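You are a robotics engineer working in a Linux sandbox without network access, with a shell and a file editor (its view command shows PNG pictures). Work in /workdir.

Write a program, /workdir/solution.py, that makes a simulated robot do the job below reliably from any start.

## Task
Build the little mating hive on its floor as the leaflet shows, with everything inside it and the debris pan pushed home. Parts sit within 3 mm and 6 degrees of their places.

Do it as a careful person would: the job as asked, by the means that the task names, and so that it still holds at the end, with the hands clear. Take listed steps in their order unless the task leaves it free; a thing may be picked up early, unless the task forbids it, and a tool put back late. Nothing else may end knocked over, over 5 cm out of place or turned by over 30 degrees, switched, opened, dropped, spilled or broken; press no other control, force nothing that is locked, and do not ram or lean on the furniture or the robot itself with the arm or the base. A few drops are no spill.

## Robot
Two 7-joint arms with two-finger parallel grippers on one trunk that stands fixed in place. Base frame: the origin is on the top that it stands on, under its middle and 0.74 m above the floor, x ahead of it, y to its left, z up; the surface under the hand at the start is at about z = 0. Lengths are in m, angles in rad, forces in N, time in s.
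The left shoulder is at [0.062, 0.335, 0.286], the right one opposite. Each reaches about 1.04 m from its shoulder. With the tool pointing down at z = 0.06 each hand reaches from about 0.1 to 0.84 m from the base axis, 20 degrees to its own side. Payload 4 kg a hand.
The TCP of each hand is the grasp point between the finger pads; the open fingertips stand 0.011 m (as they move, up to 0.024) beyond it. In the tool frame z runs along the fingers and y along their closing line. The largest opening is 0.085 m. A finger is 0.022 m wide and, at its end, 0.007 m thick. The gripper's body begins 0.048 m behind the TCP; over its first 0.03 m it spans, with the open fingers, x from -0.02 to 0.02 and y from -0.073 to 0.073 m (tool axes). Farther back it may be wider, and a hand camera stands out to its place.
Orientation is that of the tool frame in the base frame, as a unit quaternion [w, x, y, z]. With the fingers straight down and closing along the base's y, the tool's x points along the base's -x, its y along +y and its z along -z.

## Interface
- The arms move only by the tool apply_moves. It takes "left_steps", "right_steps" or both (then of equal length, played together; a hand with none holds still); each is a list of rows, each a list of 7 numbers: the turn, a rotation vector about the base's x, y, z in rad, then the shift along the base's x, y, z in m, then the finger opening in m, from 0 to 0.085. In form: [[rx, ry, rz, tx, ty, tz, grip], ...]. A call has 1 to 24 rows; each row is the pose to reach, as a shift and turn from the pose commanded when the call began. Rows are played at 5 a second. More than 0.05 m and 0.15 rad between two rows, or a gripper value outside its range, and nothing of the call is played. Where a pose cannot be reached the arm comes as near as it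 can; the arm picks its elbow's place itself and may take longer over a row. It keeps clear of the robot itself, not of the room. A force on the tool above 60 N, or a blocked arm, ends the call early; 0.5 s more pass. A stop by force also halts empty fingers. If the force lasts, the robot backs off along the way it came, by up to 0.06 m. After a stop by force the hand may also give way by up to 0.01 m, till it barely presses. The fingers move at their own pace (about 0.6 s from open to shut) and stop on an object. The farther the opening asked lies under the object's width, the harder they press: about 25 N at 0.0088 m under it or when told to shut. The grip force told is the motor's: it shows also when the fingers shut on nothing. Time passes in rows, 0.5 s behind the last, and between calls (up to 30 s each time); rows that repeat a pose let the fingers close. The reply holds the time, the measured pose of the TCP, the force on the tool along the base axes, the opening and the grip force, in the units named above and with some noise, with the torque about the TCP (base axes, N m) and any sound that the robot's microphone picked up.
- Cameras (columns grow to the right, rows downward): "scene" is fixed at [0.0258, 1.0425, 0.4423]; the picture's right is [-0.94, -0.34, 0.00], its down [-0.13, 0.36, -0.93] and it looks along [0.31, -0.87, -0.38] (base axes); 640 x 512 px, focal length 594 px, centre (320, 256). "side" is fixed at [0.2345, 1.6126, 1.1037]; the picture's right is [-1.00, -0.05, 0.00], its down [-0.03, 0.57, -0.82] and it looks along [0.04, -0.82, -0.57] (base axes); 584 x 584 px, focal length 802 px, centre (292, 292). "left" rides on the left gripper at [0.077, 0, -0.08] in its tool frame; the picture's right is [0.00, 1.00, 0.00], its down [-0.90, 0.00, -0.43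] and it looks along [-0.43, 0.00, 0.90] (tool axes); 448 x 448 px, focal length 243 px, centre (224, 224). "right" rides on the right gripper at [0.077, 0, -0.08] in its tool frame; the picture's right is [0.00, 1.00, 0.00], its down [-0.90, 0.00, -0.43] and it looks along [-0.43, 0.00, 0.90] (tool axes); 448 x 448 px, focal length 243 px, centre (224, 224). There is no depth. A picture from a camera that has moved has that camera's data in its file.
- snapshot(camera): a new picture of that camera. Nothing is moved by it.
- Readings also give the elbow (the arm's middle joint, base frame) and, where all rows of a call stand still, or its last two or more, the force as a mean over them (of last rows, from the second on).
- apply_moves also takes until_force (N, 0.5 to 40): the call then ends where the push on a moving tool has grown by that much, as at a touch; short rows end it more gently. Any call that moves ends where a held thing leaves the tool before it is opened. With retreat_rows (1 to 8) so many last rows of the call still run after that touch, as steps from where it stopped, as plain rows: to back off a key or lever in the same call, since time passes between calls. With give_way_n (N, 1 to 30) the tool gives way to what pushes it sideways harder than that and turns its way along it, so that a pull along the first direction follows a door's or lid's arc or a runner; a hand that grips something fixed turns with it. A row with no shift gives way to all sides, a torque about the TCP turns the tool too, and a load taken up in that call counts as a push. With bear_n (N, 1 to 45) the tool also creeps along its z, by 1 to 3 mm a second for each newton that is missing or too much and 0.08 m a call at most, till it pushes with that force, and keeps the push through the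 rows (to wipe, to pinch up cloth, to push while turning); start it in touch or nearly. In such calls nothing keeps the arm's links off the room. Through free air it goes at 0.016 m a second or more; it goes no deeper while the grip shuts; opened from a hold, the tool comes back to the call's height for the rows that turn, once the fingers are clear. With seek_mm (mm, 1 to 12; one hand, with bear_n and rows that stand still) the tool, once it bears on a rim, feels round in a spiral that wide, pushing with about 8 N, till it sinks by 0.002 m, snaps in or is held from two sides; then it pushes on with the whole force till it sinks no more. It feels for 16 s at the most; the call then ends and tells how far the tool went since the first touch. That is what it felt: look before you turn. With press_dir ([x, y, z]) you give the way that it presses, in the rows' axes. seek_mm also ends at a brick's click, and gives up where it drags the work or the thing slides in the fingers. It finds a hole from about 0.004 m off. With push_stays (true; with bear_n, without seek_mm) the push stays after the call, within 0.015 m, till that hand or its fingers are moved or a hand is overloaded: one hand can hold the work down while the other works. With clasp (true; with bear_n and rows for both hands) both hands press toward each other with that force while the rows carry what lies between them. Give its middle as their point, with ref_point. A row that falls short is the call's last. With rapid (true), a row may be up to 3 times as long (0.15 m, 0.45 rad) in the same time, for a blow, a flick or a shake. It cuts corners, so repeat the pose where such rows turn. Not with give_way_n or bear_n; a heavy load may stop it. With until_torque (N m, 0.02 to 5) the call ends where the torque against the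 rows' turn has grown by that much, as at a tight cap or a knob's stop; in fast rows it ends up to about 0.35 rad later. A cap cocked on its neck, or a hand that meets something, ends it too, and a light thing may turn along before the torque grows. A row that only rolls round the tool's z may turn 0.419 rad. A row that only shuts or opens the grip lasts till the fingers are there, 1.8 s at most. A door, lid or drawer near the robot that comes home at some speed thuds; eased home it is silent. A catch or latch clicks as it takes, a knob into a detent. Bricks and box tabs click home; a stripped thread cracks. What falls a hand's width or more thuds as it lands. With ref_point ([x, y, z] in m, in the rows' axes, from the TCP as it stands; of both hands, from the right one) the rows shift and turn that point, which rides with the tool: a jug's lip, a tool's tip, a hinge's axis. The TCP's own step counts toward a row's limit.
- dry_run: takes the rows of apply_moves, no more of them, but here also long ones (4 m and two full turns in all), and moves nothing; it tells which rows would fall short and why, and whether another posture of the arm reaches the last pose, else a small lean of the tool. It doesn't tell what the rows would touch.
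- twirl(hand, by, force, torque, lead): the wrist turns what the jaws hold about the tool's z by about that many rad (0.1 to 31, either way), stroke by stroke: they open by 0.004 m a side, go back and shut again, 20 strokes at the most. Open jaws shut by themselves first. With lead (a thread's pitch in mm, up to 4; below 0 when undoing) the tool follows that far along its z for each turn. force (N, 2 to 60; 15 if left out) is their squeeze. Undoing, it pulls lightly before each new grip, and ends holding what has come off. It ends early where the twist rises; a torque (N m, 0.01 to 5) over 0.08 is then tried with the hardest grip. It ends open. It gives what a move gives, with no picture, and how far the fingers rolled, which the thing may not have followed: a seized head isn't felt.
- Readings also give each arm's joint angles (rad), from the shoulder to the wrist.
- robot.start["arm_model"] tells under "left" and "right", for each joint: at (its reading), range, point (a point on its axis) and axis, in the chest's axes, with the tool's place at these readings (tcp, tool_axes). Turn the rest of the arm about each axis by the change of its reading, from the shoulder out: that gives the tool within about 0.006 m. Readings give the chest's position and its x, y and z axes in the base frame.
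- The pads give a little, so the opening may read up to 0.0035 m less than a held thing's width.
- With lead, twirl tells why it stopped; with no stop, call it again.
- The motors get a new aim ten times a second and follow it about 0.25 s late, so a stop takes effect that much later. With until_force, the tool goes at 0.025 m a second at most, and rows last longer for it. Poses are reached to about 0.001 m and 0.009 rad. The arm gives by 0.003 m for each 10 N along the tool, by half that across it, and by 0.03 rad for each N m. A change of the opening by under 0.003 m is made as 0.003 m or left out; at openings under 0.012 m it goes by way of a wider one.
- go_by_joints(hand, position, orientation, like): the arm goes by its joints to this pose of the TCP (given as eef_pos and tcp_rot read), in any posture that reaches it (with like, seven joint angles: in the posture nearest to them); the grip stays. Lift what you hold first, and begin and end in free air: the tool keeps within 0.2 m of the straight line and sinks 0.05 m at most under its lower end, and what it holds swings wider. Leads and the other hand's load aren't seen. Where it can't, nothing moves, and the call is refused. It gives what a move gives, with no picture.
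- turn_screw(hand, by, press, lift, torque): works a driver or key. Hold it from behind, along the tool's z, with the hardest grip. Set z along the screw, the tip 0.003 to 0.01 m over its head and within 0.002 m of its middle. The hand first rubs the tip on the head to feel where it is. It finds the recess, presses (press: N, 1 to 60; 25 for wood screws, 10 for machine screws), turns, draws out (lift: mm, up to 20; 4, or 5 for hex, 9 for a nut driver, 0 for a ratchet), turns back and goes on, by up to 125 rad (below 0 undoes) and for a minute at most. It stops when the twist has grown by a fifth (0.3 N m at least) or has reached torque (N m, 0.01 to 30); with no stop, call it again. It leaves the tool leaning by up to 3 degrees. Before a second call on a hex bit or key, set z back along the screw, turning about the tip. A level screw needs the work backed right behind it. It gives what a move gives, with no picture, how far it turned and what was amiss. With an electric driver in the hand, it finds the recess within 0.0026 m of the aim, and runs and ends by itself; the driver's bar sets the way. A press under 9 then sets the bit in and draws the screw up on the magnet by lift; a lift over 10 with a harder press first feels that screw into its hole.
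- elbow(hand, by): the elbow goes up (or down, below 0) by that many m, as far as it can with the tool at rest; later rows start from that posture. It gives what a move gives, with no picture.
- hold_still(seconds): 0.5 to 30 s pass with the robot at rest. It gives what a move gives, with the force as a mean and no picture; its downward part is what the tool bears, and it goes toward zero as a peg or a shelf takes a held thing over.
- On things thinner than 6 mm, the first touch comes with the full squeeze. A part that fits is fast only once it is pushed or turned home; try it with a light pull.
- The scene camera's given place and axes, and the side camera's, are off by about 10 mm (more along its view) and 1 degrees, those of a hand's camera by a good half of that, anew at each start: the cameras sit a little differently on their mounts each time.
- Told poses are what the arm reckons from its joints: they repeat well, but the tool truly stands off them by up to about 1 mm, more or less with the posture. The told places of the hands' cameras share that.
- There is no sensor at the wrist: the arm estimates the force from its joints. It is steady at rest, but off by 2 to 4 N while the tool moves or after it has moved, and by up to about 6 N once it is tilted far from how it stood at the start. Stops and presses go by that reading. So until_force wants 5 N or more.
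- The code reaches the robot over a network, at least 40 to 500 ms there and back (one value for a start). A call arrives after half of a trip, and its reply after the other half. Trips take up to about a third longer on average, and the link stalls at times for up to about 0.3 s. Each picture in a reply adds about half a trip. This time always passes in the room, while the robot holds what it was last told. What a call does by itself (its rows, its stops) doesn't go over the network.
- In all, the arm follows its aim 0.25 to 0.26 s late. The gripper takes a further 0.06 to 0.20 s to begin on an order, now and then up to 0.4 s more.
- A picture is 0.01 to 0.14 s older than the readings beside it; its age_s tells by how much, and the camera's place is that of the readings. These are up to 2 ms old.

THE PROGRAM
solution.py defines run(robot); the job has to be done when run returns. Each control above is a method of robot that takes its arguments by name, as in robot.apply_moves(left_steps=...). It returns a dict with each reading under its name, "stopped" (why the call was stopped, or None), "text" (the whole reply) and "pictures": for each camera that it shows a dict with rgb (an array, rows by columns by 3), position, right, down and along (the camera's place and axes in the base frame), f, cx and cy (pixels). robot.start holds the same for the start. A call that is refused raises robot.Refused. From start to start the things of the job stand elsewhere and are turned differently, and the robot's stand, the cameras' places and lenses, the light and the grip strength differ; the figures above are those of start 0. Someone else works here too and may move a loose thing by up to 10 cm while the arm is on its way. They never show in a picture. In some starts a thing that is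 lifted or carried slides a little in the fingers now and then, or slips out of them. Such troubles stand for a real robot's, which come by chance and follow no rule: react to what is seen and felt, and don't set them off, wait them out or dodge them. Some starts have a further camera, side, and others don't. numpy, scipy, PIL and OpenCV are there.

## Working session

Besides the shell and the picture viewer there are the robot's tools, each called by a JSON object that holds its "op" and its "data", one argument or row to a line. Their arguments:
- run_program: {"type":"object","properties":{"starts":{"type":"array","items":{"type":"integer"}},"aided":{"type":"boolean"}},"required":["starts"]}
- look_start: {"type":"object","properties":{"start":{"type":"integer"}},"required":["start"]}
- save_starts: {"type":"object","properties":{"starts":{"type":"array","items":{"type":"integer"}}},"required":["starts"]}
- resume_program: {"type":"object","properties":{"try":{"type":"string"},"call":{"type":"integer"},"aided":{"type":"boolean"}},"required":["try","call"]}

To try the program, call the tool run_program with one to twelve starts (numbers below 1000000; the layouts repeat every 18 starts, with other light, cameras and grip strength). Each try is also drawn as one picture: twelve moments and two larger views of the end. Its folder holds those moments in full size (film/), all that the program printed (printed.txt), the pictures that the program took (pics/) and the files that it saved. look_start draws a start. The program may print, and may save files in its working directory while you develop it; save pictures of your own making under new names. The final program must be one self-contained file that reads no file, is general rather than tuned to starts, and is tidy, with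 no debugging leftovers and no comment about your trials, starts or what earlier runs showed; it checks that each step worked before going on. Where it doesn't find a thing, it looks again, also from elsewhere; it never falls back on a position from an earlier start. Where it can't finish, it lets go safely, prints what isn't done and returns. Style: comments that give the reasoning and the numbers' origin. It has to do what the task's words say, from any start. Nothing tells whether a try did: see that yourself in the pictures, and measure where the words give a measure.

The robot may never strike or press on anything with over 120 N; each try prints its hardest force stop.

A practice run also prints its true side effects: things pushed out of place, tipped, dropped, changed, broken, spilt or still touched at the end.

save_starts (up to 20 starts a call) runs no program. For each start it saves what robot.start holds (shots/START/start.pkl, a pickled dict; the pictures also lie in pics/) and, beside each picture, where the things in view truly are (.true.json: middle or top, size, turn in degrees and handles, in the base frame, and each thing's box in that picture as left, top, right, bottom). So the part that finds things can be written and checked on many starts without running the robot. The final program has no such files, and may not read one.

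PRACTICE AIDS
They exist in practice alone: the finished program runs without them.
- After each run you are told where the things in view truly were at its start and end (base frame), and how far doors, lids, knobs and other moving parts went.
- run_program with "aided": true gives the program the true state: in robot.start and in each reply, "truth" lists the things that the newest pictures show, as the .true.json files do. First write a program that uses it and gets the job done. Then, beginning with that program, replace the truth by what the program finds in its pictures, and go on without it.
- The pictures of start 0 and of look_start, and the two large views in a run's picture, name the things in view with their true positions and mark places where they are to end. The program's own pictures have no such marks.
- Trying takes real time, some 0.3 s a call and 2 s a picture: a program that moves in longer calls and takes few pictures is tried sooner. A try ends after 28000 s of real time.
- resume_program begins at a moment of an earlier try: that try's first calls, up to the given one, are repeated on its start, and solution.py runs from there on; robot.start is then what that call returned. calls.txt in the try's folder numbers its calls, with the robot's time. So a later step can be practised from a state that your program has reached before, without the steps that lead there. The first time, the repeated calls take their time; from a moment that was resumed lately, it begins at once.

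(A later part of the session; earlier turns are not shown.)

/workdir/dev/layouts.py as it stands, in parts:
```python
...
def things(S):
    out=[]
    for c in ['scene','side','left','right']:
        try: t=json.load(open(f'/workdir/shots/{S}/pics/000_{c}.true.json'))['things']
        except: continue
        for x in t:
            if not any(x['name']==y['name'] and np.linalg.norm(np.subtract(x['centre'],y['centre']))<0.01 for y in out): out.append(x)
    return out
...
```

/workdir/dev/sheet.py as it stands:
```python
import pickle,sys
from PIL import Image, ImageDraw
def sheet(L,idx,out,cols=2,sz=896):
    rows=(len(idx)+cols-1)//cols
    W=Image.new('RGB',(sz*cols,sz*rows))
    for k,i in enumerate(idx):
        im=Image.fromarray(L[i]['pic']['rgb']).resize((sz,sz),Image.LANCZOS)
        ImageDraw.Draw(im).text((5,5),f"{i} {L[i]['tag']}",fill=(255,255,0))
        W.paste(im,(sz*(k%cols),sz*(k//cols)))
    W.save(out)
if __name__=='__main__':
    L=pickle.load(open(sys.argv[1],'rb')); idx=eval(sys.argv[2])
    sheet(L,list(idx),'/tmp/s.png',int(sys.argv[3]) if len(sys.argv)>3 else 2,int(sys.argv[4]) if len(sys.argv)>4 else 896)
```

```bash
cd /workdir && cat dev/models.py; ls start0/pics; cat shots/0/pics/000_scene.true.json | head -60
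```

```text
from meas import *
D=dict(floor_L=107,floor_W=67,floor_deck=24,floor_under=16,floor_base=2,floor_slot=70.5,floor_top=124,floor_cx=90,floor_cy=50,floor_lx=83,floor_ly=43,
 floor_ga=53.5,floor_gb=63.5,floor_gc=93.5,floor_gd=103.5,floor_land=140,floor_landw=40,floor_landz0=18,floor_landz1=23,
 floor_m0=-78,floor_m1=22,floor_mw=40,floor_r0=31,floor_r1=35,floor_r2=83,floor_r3=87,floor_rw=40,floor_rw2=35,floor_ry0=47,floor_ry1=51,floor_rx0=41,floor_rx1=77,floor_rz=27,
 floor_p0=-124,floor_p1=-119,floor_p2=-105,floor_py0=27,floor_py1=32,floor_pz=28,floor_pinx=98,floor_piny=58,floor_pinr=3,floor_pinz=131,
 pan_x=69.5,pan_y=55,pan_h=9,pan_t=1,pan_tabx=11,pan_taby=80,pan_tabz=2,pan_ky=72,pan_kr=8.5,pan_kz=28,
 crown_t=6,crown_bx=82,crown_bw=7,crown_bl=50,crown_bz=22,crown_hx=-50,crown_hr=7,crown_px=98,crown_py=58,crown_pr=4,crown_L=107,crown_W=67,
 side_L=88.5,side_t=4,side_h=100,side_nz=90,side_a0=-76,side_a1=-56,side_b0=-43,side_b1=-23,side_c0=-10,side_c1=10,side_d0=20,side_d1=28,
 end_L=48.5,end_t=4,end_h=100,block_x=6,block_y=25,block_z=24,feeder_x=22.5,feeder_y=45,feeder_z=80,feeder_t=2,candy_x=16,candy_y=36,candy_z=34,
 frame_x=9,frame_y=62,frame_z0=77,frame_z1=85,frame_y0=39,frame_y1=44,frame_sx=7,frame_bz=5,frame_cx=3,
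 excl_x=3,excl_y=62,excl_z0=90,excl_z1=98,excl_py=47,excl_px=1.5,
 wrack_x=95,wrack_y=88,wrack_z=8,wrack_px0=22,wrack_px1=38,wrack_py0=5,wrack_py1=11,wrack_pz=28,wrack_pitch=44,
 frack_x=92,frack_y=55,frack_z=8)
D={k:float(v) for k,v in D.items()}
class N:
    def __init__(s,D,p): s.__dict__.update({k[len(p)+1:]:v for k,v in D.items() if k.startswith(p+'_')})
def mir(b,sx=(1,-1),sy=(1,-1)):
    return [[*sorted((a*b[0],a*b[1])),*sorted((c*b[2],c*b[3])),b[4],b[5]] for a in sx for c in sy]
def floor(D):
    d=N(D,'floor'); B=[[-d.L,d.L,-d.W,d.W,0,d.base],[-d.L,d.L,-d.W,d.W,d.under,d.deck],[-d.slot,d.slot,45,d.W,d.base,d.under]]
    B+=mir([d.slot,d.L,-d.W,d.W,d.base,d.under],sy=(1,))
    B+=mir([d.cx,d.L,d.cy,d.W,d.deck,d.top])+mir([d.lx,d.cx,d.cy,d.ga,d.deck,d.top])+mir([d.lx,d.cx,d.gb,d.W,d.deck,d.top])+mir([d.cx,d.gc,d.ly,d.cy,d.deck,d.top])+mir([d.gd,d.L,d.ly,d.cy,d.deck,d.top])
    B+=[[-d.land,-d.L,-d.landw,d.landw,d.landz0,d.landz1],[d.m0,d.m1,-d.mw,d.mw,d.deck+.3,d.deck+.3],[d.r0,d.r1,-d.rw,d.rw,d.deck,d.rz],[d.r2,d.r3,-d.rw2,d.rw2,d.deck,d.rz]]
    B+=mir([d.rx0,d.rx1,d.ry0,d.ry1,d.deck,d.rz],sx=(1,))+[[d.p0,d.p1,-d.py1,d.py1,d.landz1,d.pz]]+mir([d.p1,d.p2,d.py0,d.py1,d.landz1,d.pz],sx=(1,))
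    return mm(B,[[s*d.pinx,s*d.piny,d.pinr,d.top,d.pinz] for s in(1,-1)])
def pan(D):
    d=N(D,'pan'); return mm([[-d.x,d.x,-d.y,d.y,0,1]]+mir([d.x-d.t,d.x,-d.y,d.y,1,d.h],sy=(1,))+mir([-d.x+d.t,d.x-d.t,d.y-d.t,d.y,1,d.h],sx=(1,))+[[-d.tabx,d.tabx,-d.taby,-d.y,0,d.tabz]],[[0,-d.ky,d.kr,d.tabz,d.kz]])
def crown(D):
    d=N(D,'crown'); return mm([[-d.L,d.L,-d.W,d.W,0,d.t]]+[[x-d.bw,x+d.bw,-d.bl,d.bl,d.t,d.bz] for x in(-d.bx,0,d.bx)],[[d.hx,0,-d.hr,0,d.t],[d.px,d.py,-d.pr,0,d.t],[-d.px,-d.py,-d.pr,0,d.t]])
def side(D):
    d=N(D,'side'); xs=[-d.L,d.a0,d.a1,d.b0,d.b1,d.c0,d.c1,d.d0,d.d1,d.L]
    return mm([[-d.L,d.L,-d.t,d.t,0,d.nz]]+[[xs[i],xs[i+1],-d.t,d.t,d.nz,d.h] for i in range(0,10,2)])
def end(D): d=N(D,'end'); return mm([[-d.L,d.L,-d.t,d.t,0,d.h]])
def block(D): d=N(D,'block'); return mm([[-d.x,d.x,-d.y,d.y,0,d.z]])
def candy(D): d=N(D,'candy'); return mm([[-d.x,d.x,-d.y,d.y,0,d.z]])
def feeder(D):
    d=N(D,'feeder'); return mm([[-d.x,d.x,-d.y,d.y,0,2]]+mir([d.x-d.t,d.x,-d.y,d.y,2,d.z],sy=(1,))+mir([-d.x+d.t,d.x-d.t,d.y-d.t,d.y,2,d.z],sx=(1,)))
def frame(D):
    d=N(D,'frame'); return mm([[-d.x,d.x,-d.y,d.y,d.z0,d.z1],[-d.sx,d.sx,-d.y0,d.y0,0,d.bz],[-d.cx,d.cx,-d.y0,d.y0,d.bz,d.z0]]+mir([-d.sx,d.sx,d.y0,d.y1,0,d.z0],sx=(1,)))
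def excl(D):
    d=N(D,'excl'); return mm([[-d.x,d.x,-d.y,d.y,d.z0,d.z1],[-d.px,d.px,-d.py,d.py,0,d.z0]])
def wrack(D):
    d=N(D,'wrack'); B=[[-d.x,d.x,-d.y,d.y,0,d.z]]
    for k in(-1.5,-.5,.5,1.5): B+=[[b[0],b[1],b[2]+k*d.pitch,b[3]+k*d.pitch,b[4],b[5]] for b in mir([d.px0,d.px1,d.py0,d.py1,d.z,d.pz])]
    return mm(B)
def frack(D):
    d=N(D,'frack'); return mm([[-d.x,d.x,-d.y,d.y,0,d.z]])
000_left.json
000_left.png
000_right.json
000_right.png
000_scene.json
000_scene.png
000_side.json
000_side.png
{"time_s": 0.0, "things": [{"name": "hive floor", "centre": [0.215, 0.003, 0.067], "size": [0.247, 0.134, 0.134], "yaw": -96.0, "tilt": 0, "foot_top_z": [0.0, 0.134], "box": [363, 180, 465, 288]}, {"name": "debris pan", "centre": [0.434, -0.05, 0.014], "size": [0.139, 0.137, 0.028], "yaw": -172.0, "tilt": 0, "foot_top_z": [0.0, 0.028], "box": [278, 227, 352, 256]}, {"name": "notched side wall", "centre": [0.294, 0.271, 0.058], "size": [0.177, 0.008, 0.1], "yaw": -73.0, "tilt": 0, "foot_top_z": [0.008, 0.108], "box": [325, 237, 333, 344]}, {"name": "notched side wall", "centre": [0.336, 0.284, 0.058], "size": [0.177, 0.008, 0.1], "yaw": -73.0, "tilt": 0, "foot_top_z": [0.008, 0.108], "box": [293, 237, 307, 343]}, {"name": "entrance wall", "centre": [0.209, 0.245, 0.058], "size": [0.097, 0.008, 0.1], "yaw": -73.0, "tilt": 0, "foot_top_z": [0.008, 0.108], "box": [381, 246, 392, 331]}, {"name": "end wall", "centre": [0.252, 0.258, 0.058], "size": [0.097, 0.008, 0.1], "yaw": -73.0, "tilt": 0, "foot_top_z": [0.008, 0.108], "box": [354, 246, 362, 330]}, {"name": "wax frame", "centre": [0.268, -0.276, 0.051], "size": [0.018, 0.124, 0.085], "yaw": -95.0, "tilt": 0, "foot_top_z": [0.008, 0.093], "box": [388, 178, 442, 216]}, {"name": "wax frame", "centre": [0.272, -0.23, 0.051], "size":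 [0.018, 0.124, 0.085], "yaw": -95.0, "tilt": 0, "foot_top_z": [0.008, 0.093], "box": [381, 183, 437, 218]}, {"name": "wax frame", "centre": [0.276, -0.184, 0.051], "size": [0.018, 0.124, 0.085], "yaw": -95.0, "tilt": 0, "foot_top_z": [0.008, 0.093], "box": [375, 187, 432, 231]}, {"name": "queen excluder", "centre": [0.264, -0.322, 0.057], "size": [0.006, 0.124, 0.098], "yaw": -95.0, "tilt": 0, "foot_top_z": [0.008, 0.106], "box": [395, 169, 446, 213]}, {"name": "feeder", "centre": [0.419, -0.348, 0.04], "size": [0.045, 0.09, 0.08], "yaw": -87.0, "tilt": 0, "foot_top_z": [0.0, 0.08], "box": [341, 172, 379, 209]}, {"name": "bee candy", "centre": [0.148, -0.403, 0.017], "size": [0.032, 0.072, 0.034], "yaw": 115.0, "tilt": 0, "foot_top_z": [0.0, 0.034], "box": [464, 199, 470, 211]}, {"name": "crown board", "centre": [0.516, 0.369, 0.011], "size": [0.214, 0.134, 0.022], "yaw": -78.0, "tilt": 0, "foot_top_z": [0.0, 0.022], "box": [101, 290, 234, 367]}, {"name": "queen cell", "centre": [0.207, 0.49, 0.022], "size": [0.022, 0.022, 0.043], "yaw": -45.0, "tilt": 0, "foot_top_z": [0.0, 0.043], "box": [331, 376, 349, 412]}, {"name": "entrance block", "centre": [0.387, 0.61, 0.012], "size": [0.012, 0.05, 0.024], "yaw": -5.0, "tilt": 0, "foot_top_z": [0.0, 0.024], "box": [136, 411, 174, 456]}, {"name": "hive roof", "centre": [0.454, -0.533, 0.029], "size": [0.229, 0.149, 0.057], "yaw": -177.0, "tilt": 0, "foot_top_z": [0.0, 0.057], "box": [319, 166, 410, 195]}]}
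```

View /workdir/start0/pics/000_side.png

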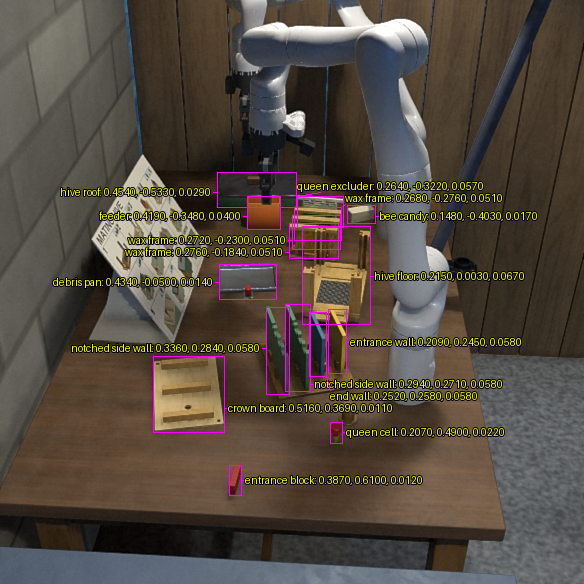

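View /workdir/start0/pics/000_scene.png

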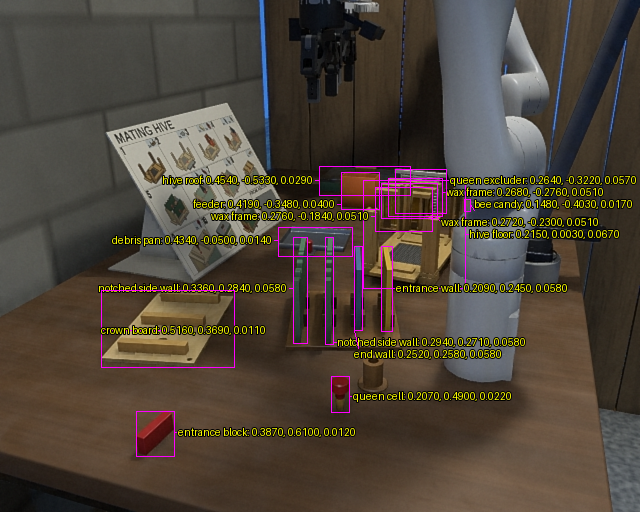

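```bash
cd /workdir && python3 dev/layouts.py 'range(9)' && cp /tmp/s.png /tmp/lay0.png && python3 dev/layouts.py 'range(9,18)' && cp /tmp/s.png /tmp/lay1.png && python3 dev/sheet.py runs/009_start18/log.pkl 'range(8)' 4 448
```

```text
(no output)
```

View /tmp/lay0.png

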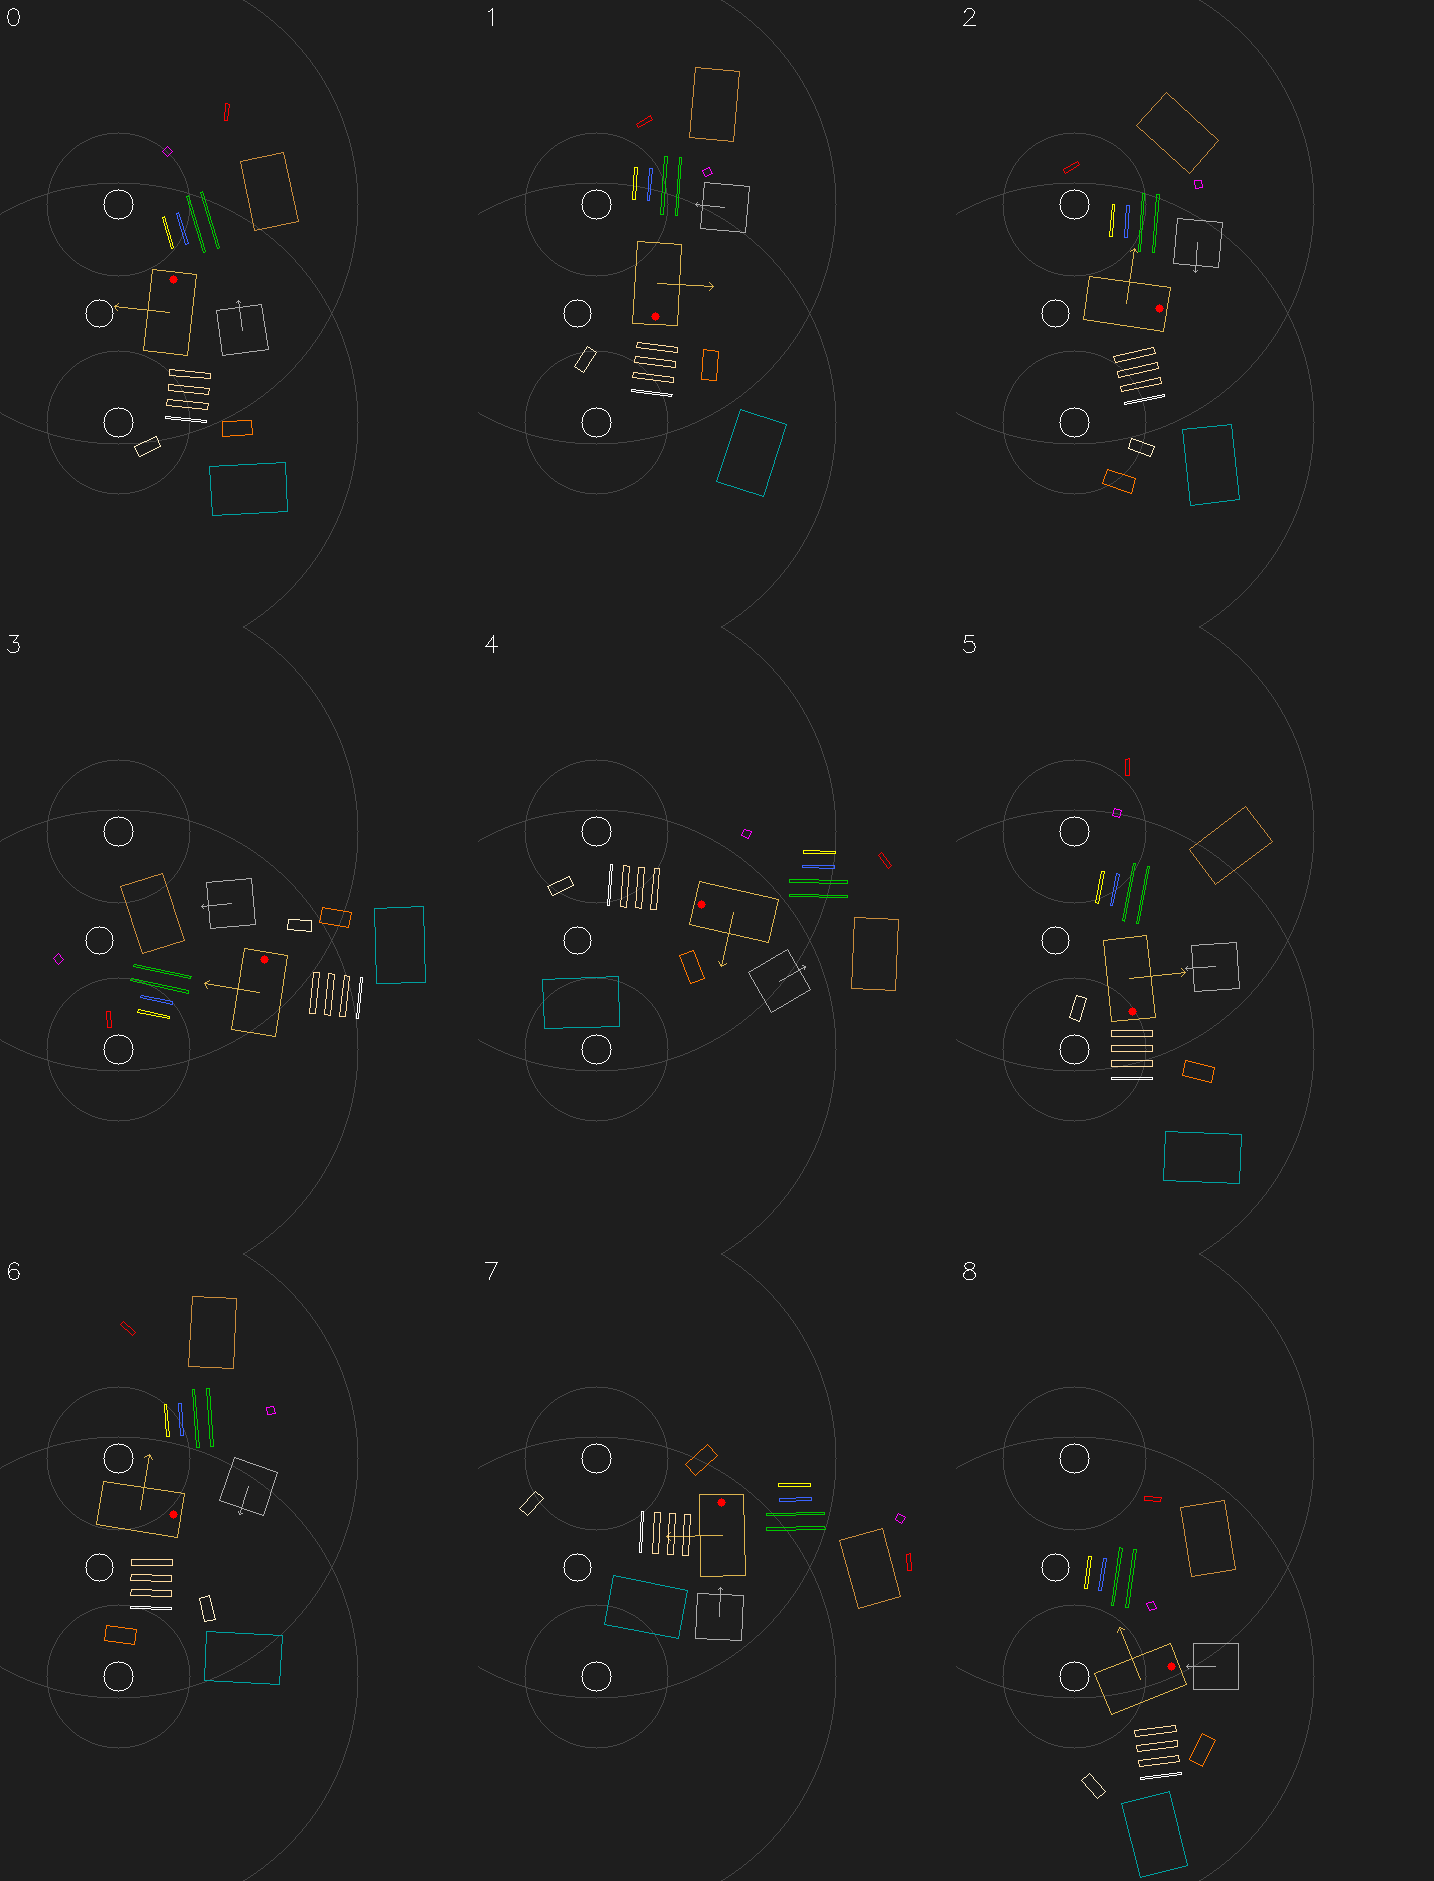

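View /tmp/lay1.png

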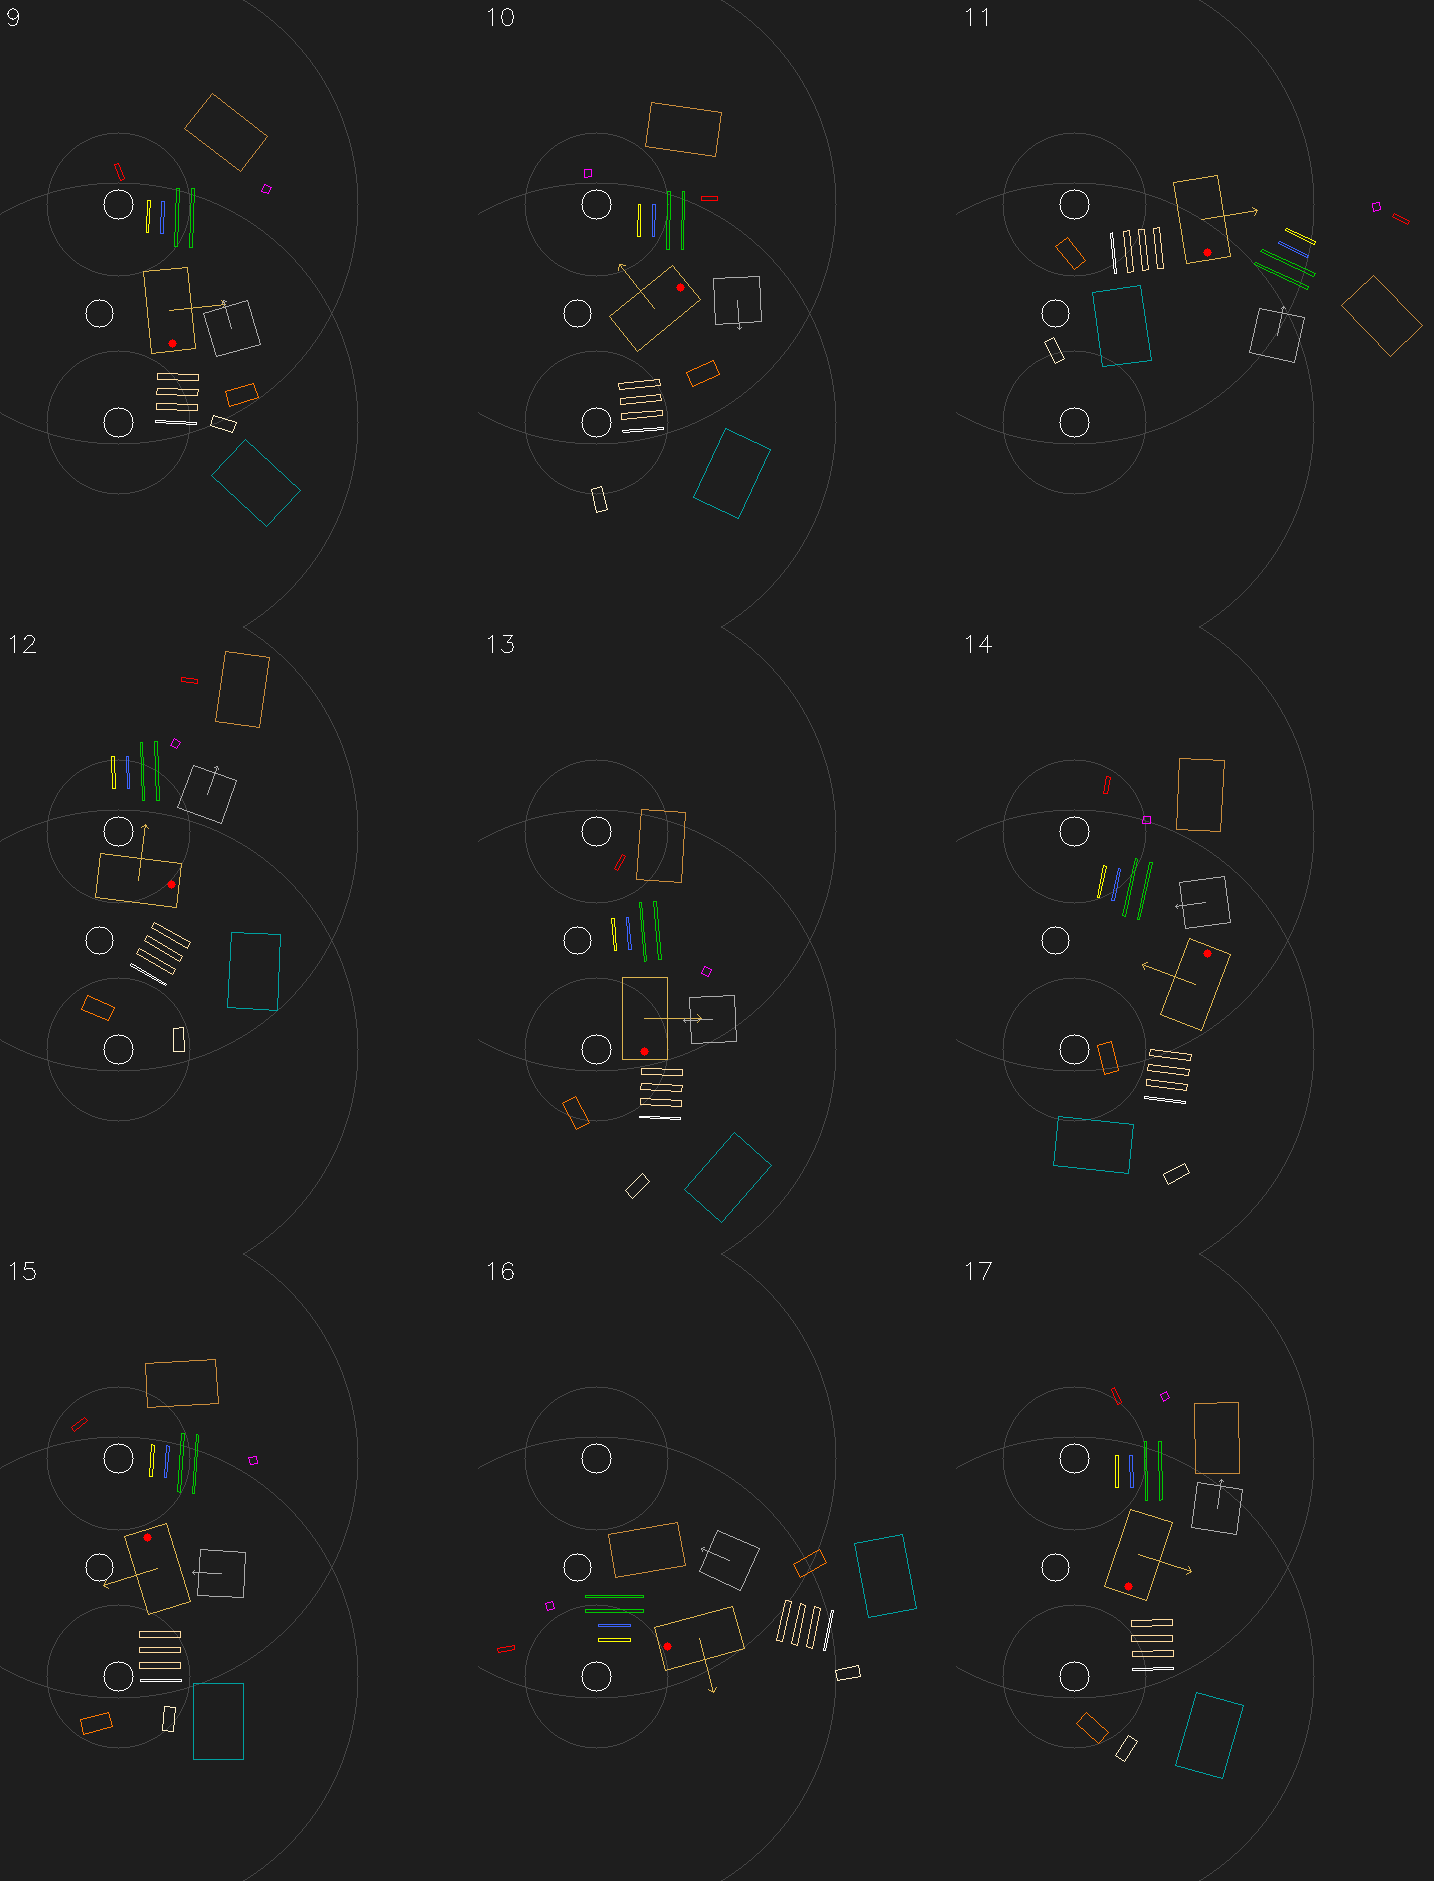

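View /tmp/s.png

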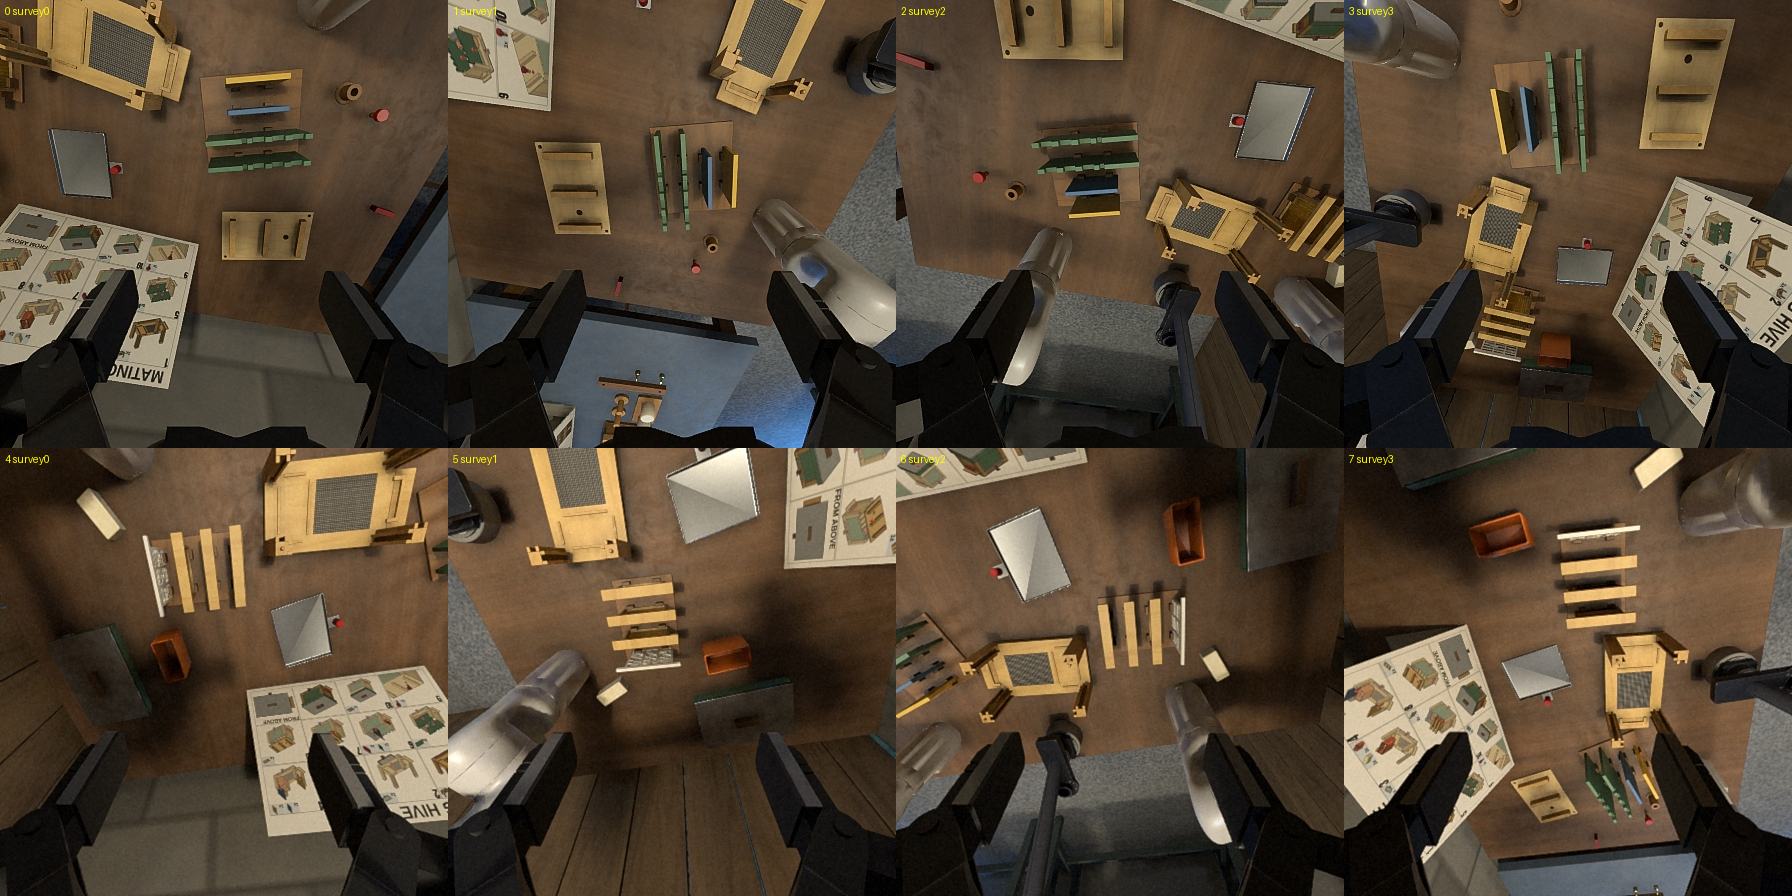

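```bash
cd /workdir && export OMP_NUM_THREADS=1 && python3 - <<'E'
import pickle,sys,numpy as np
sys.path.insert(0,'dev')
from layouts import things
s=pickle.load(open('shots/0/start.pkl','rb'))
print(s['arm_model']['left']['range'])
print({k:(type(v).__name__) for k,v in s.items()})
print({k:(v if k!='rgb' else v.shape) for k,v in s['pictures']['left'].items()})
for S in range(18):
    t=things(S); s=pickle.load(open(f'shots/{S}/start.pkl','rb'))
    print(S,len(t),min(x['foot_top_z'][0] for x in t),max(x['tilt'] for x in t),list(s['pictures']),np.round(s['left_eef_pos'],2),np.round(s['right_eef_pos'],2),np.round(s['pictures']['scene']['position'],2))
E
head -c 1500 runs/010_start6/calls.txt; ls runs/010_start6 runs/010_start6/pics | head -40
```

```text
[[-3.05433, 3.05433], [-2.19911, 2.19911], [-3.05433, 3.05433], [0.03491, 2.53073], [-3.05433, 3.05433], [-2.04204, 2.04204], [-3.05433, 3.05433]]
{'stopped': 'NoneType', 'text': 'str', 'time_s': 'float', 'left_eef_pos': 'list', 'left_tcp_rot': 'list', 'left_ft_force': 'list', 'left_torque': 'list', 'left_finger_gap': 'float', 'left_grasp_force': 'float', 'left_joint angles': 'list', 'left_elbow': 'list', 'right_eef_pos': 'list', 'right_tcp_rot': 'list', 'right_ft_force': 'list', 'right_torque': 'list', 'right_finger_gap': 'float', 'right_grasp_force': 'float', 'right_joint angles': 'list', 'right_elbow': 'list', 'chest position': 'list', 'chest axes': 'list', 'pictures': 'dict', 'arm_model': 'dict'}
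{'position': array([0.2908, 0.0775, 0.4075]), 'right': array([0.0011, 1.    , 0.0015]), 'down': array([ 0.9022, -0.0016,  0.4312]), 'along': array([ 4.312e-01,  8.000e-04, -9.022e-01]), 'f': 242.6, 'cx': 224.0, 'cy': 224.0, 'age_s': 0.03, 'rgb': (448, 448, 3)}
0 16 0.0 0 ['scene', 'right', 'left', 'side'] [0.37 0.08 0.33] [ 0.45 -0.3   0.32] [0.03 1.04 0.44]
1 16 0.0 0 ['scene', 'right', 'left', 'side'] [0.4  0.22 0.31] [ 0.37 -0.06  0.33] [-0.86  2.13  0.6 ]
2 16 0.0 0 ['scene', 'right', 'left', 'side'] [0.42 0.19 0.33] [ 0.49 -0.23  0.29] [-0.11 -0.01  1.26]
3 16 0.0 0 ['scene', 'right', 'left', 'side'] [0.45 0.08 0.36] [ 0.46 -0.29  0.26] [-0.57 -0.25  0.34]
4 16 0.0 0 ['scene', 'right', 'left', 'side'] [0.48 0.34 0.3 ] [ 0.36 -0.1   0.35] [1.96 0.75 0.86]
5 16 0.0 0 ['scene', 'right', 'left', 'side'] [ 0.37 -0.07  0.37] [ 0.35 -0.52  0.37] [-1.28  1.43  1.02]
6 16 0.0 0 ['scene', 'right', 'left', 'side'] [0.48 0.61 0.27] [0.37 0.05 0.32] [-0.52  0.9   0.58]
7 16 0.0 0 ['scene', 'right', 'left', 'side'] [0.4  0.22 0.33] [ 0.43 -0.17  0.33] [1.16 0.75 0.57]
8 16 0.0 0 ['scene', 'right', 'left', 'side'] [ 0.54 -0.07  0.28] [ 0.5  -0.33  0.28] [0.67 0.58 0.57]
9 16 0.0 0 ['scene', 'right', 'left', 'side'] [0.44 0.14 0.35] [ 0.48 -0.25  0.28] [-1.02  1.83  1.06]
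10 16 0.0 0 ['scene', 'right', 'left', 'side'] [0.37 0.08 0.33] [ 0.38 -0.26  0.37] [-0.8   1.95  1.01]
11 16 0.0 0 ['scene', 'right', 'left', 'side'] [0.36 0.28 0.36] [ 0.45 -0.07  0.34] [1.66 1.06 0.55]
12 16 0.0 0 ['scene', 'right', 'left', 'side'] [0.17 0.66 0.33] [0.38 0.02 0.33] [-0.45  1.46  0.8 ]
13 16 0.0 0 ['scene', 'right', 'left', 'side'] [ 0.46 -0.01  0.37] [ 0.44 -0.61  0.29] [0.61 1.06 0.74]
14 16 0.0 0 ['scene', 'right', 'left', 'side'] [ 0.54 -0.07  0.29] [ 0.42 -0.47  0.34] [-0.35  1.52  0.94]
15 16 0.0 0 ['scene', 'right', 'left', 'side'] [0.44 0.12 0.32] [ 0.38 -0.26  0.35] [-0.34  1.62  0.92]
16 16 0.0 0 ['scene', 'right', 'left', 'side'] [0.46 0.03 0.37] [ 0.43 -0.33  0.31] [-1.14 -1.06  0.65]
17 16 0.0 0 ['scene', 'right', 'left', 'side'] [0.44 0.12 0.28] [ 0.46 -0.28  0.3 ] [0.68 0.91 0.47]
1 2.3 s go_by_joints
2 6.8 s go_by_joints
3 6.9 s snapshot
4 9.7 s go_by_joints
5 9.8 s snapshot
6 14.4 s go_by_joints
7 14.5 s snapshot
8 20.7 s go_by_joints
9 20.9 s snapshot
10 23.6 s go_by_joints
11 23.8 s snapshot
12 31.5 s go_by_joints
13 31.6 s snapshot
14 33.8 s go_by_joints
15 34.0 s snapshot
16 37.0 s go_by_joints
17 37.1 s snapshot
18 39.6 s go_by_joints
19 39.7 s snapshot
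20 44.8 s go_by_joints
21 44.9 s snapshot
22 59.1 s go_by_joints
23 59.2 s snapshot
24 73.0 s go_by_joints
25 76.8 s go_by_joints
26 76.9 s snapshot
27 79.1 s go_by_joints
28 79.2 s snapshot
29 82.3 s go_by_joints
30 82.4 s snapshot
31 88.8 s go_by_joints
32 92.6 s go_by_joints
33 92.8 s snapshot
34 96.9 s go_by_joints
35 97.0 s snapshot
36 113.9 s go_by_joints
37 124.5 s go_by_joints
38 126.5 s apply_moves
39 126.6 s snapshot
40 128.9 s apply_moves
41 131.3 s apply_moves
42 134.5 s apply_moves
43 145.5 s go_by_joints
44 145.7 s snapshot
45 150.6 s go_by_joints
46 150.7 s snapshot
47 165.8 s go_by_joints
48 167.4 s apply_moves
49 170.0 s apply_moves
50 172.3 s apply_moves
51 174.1 s apply_moves
runs/010_start6:
calls.txt
film
film.png
log.pkl
pics
printed.txt
solution.py

runs/010_start6/pics:
000_left.json
000_left.png
000_right.json
000_right.png
000_scene.json
000_scene.png
000_side.json
000_side.png
004_right.json
004_right.png
006_right.json
006_right.png
009_right.json
009_right.png
012_right.json
012_right.png
014_right.json
014_right.png
017_right.json
017_right.png
019_right.json
019_right.png
022_left.json
022_left.png
024_left.json
024_left.png
027_left.json
027_left.png
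030_left.json
030_left.png
```

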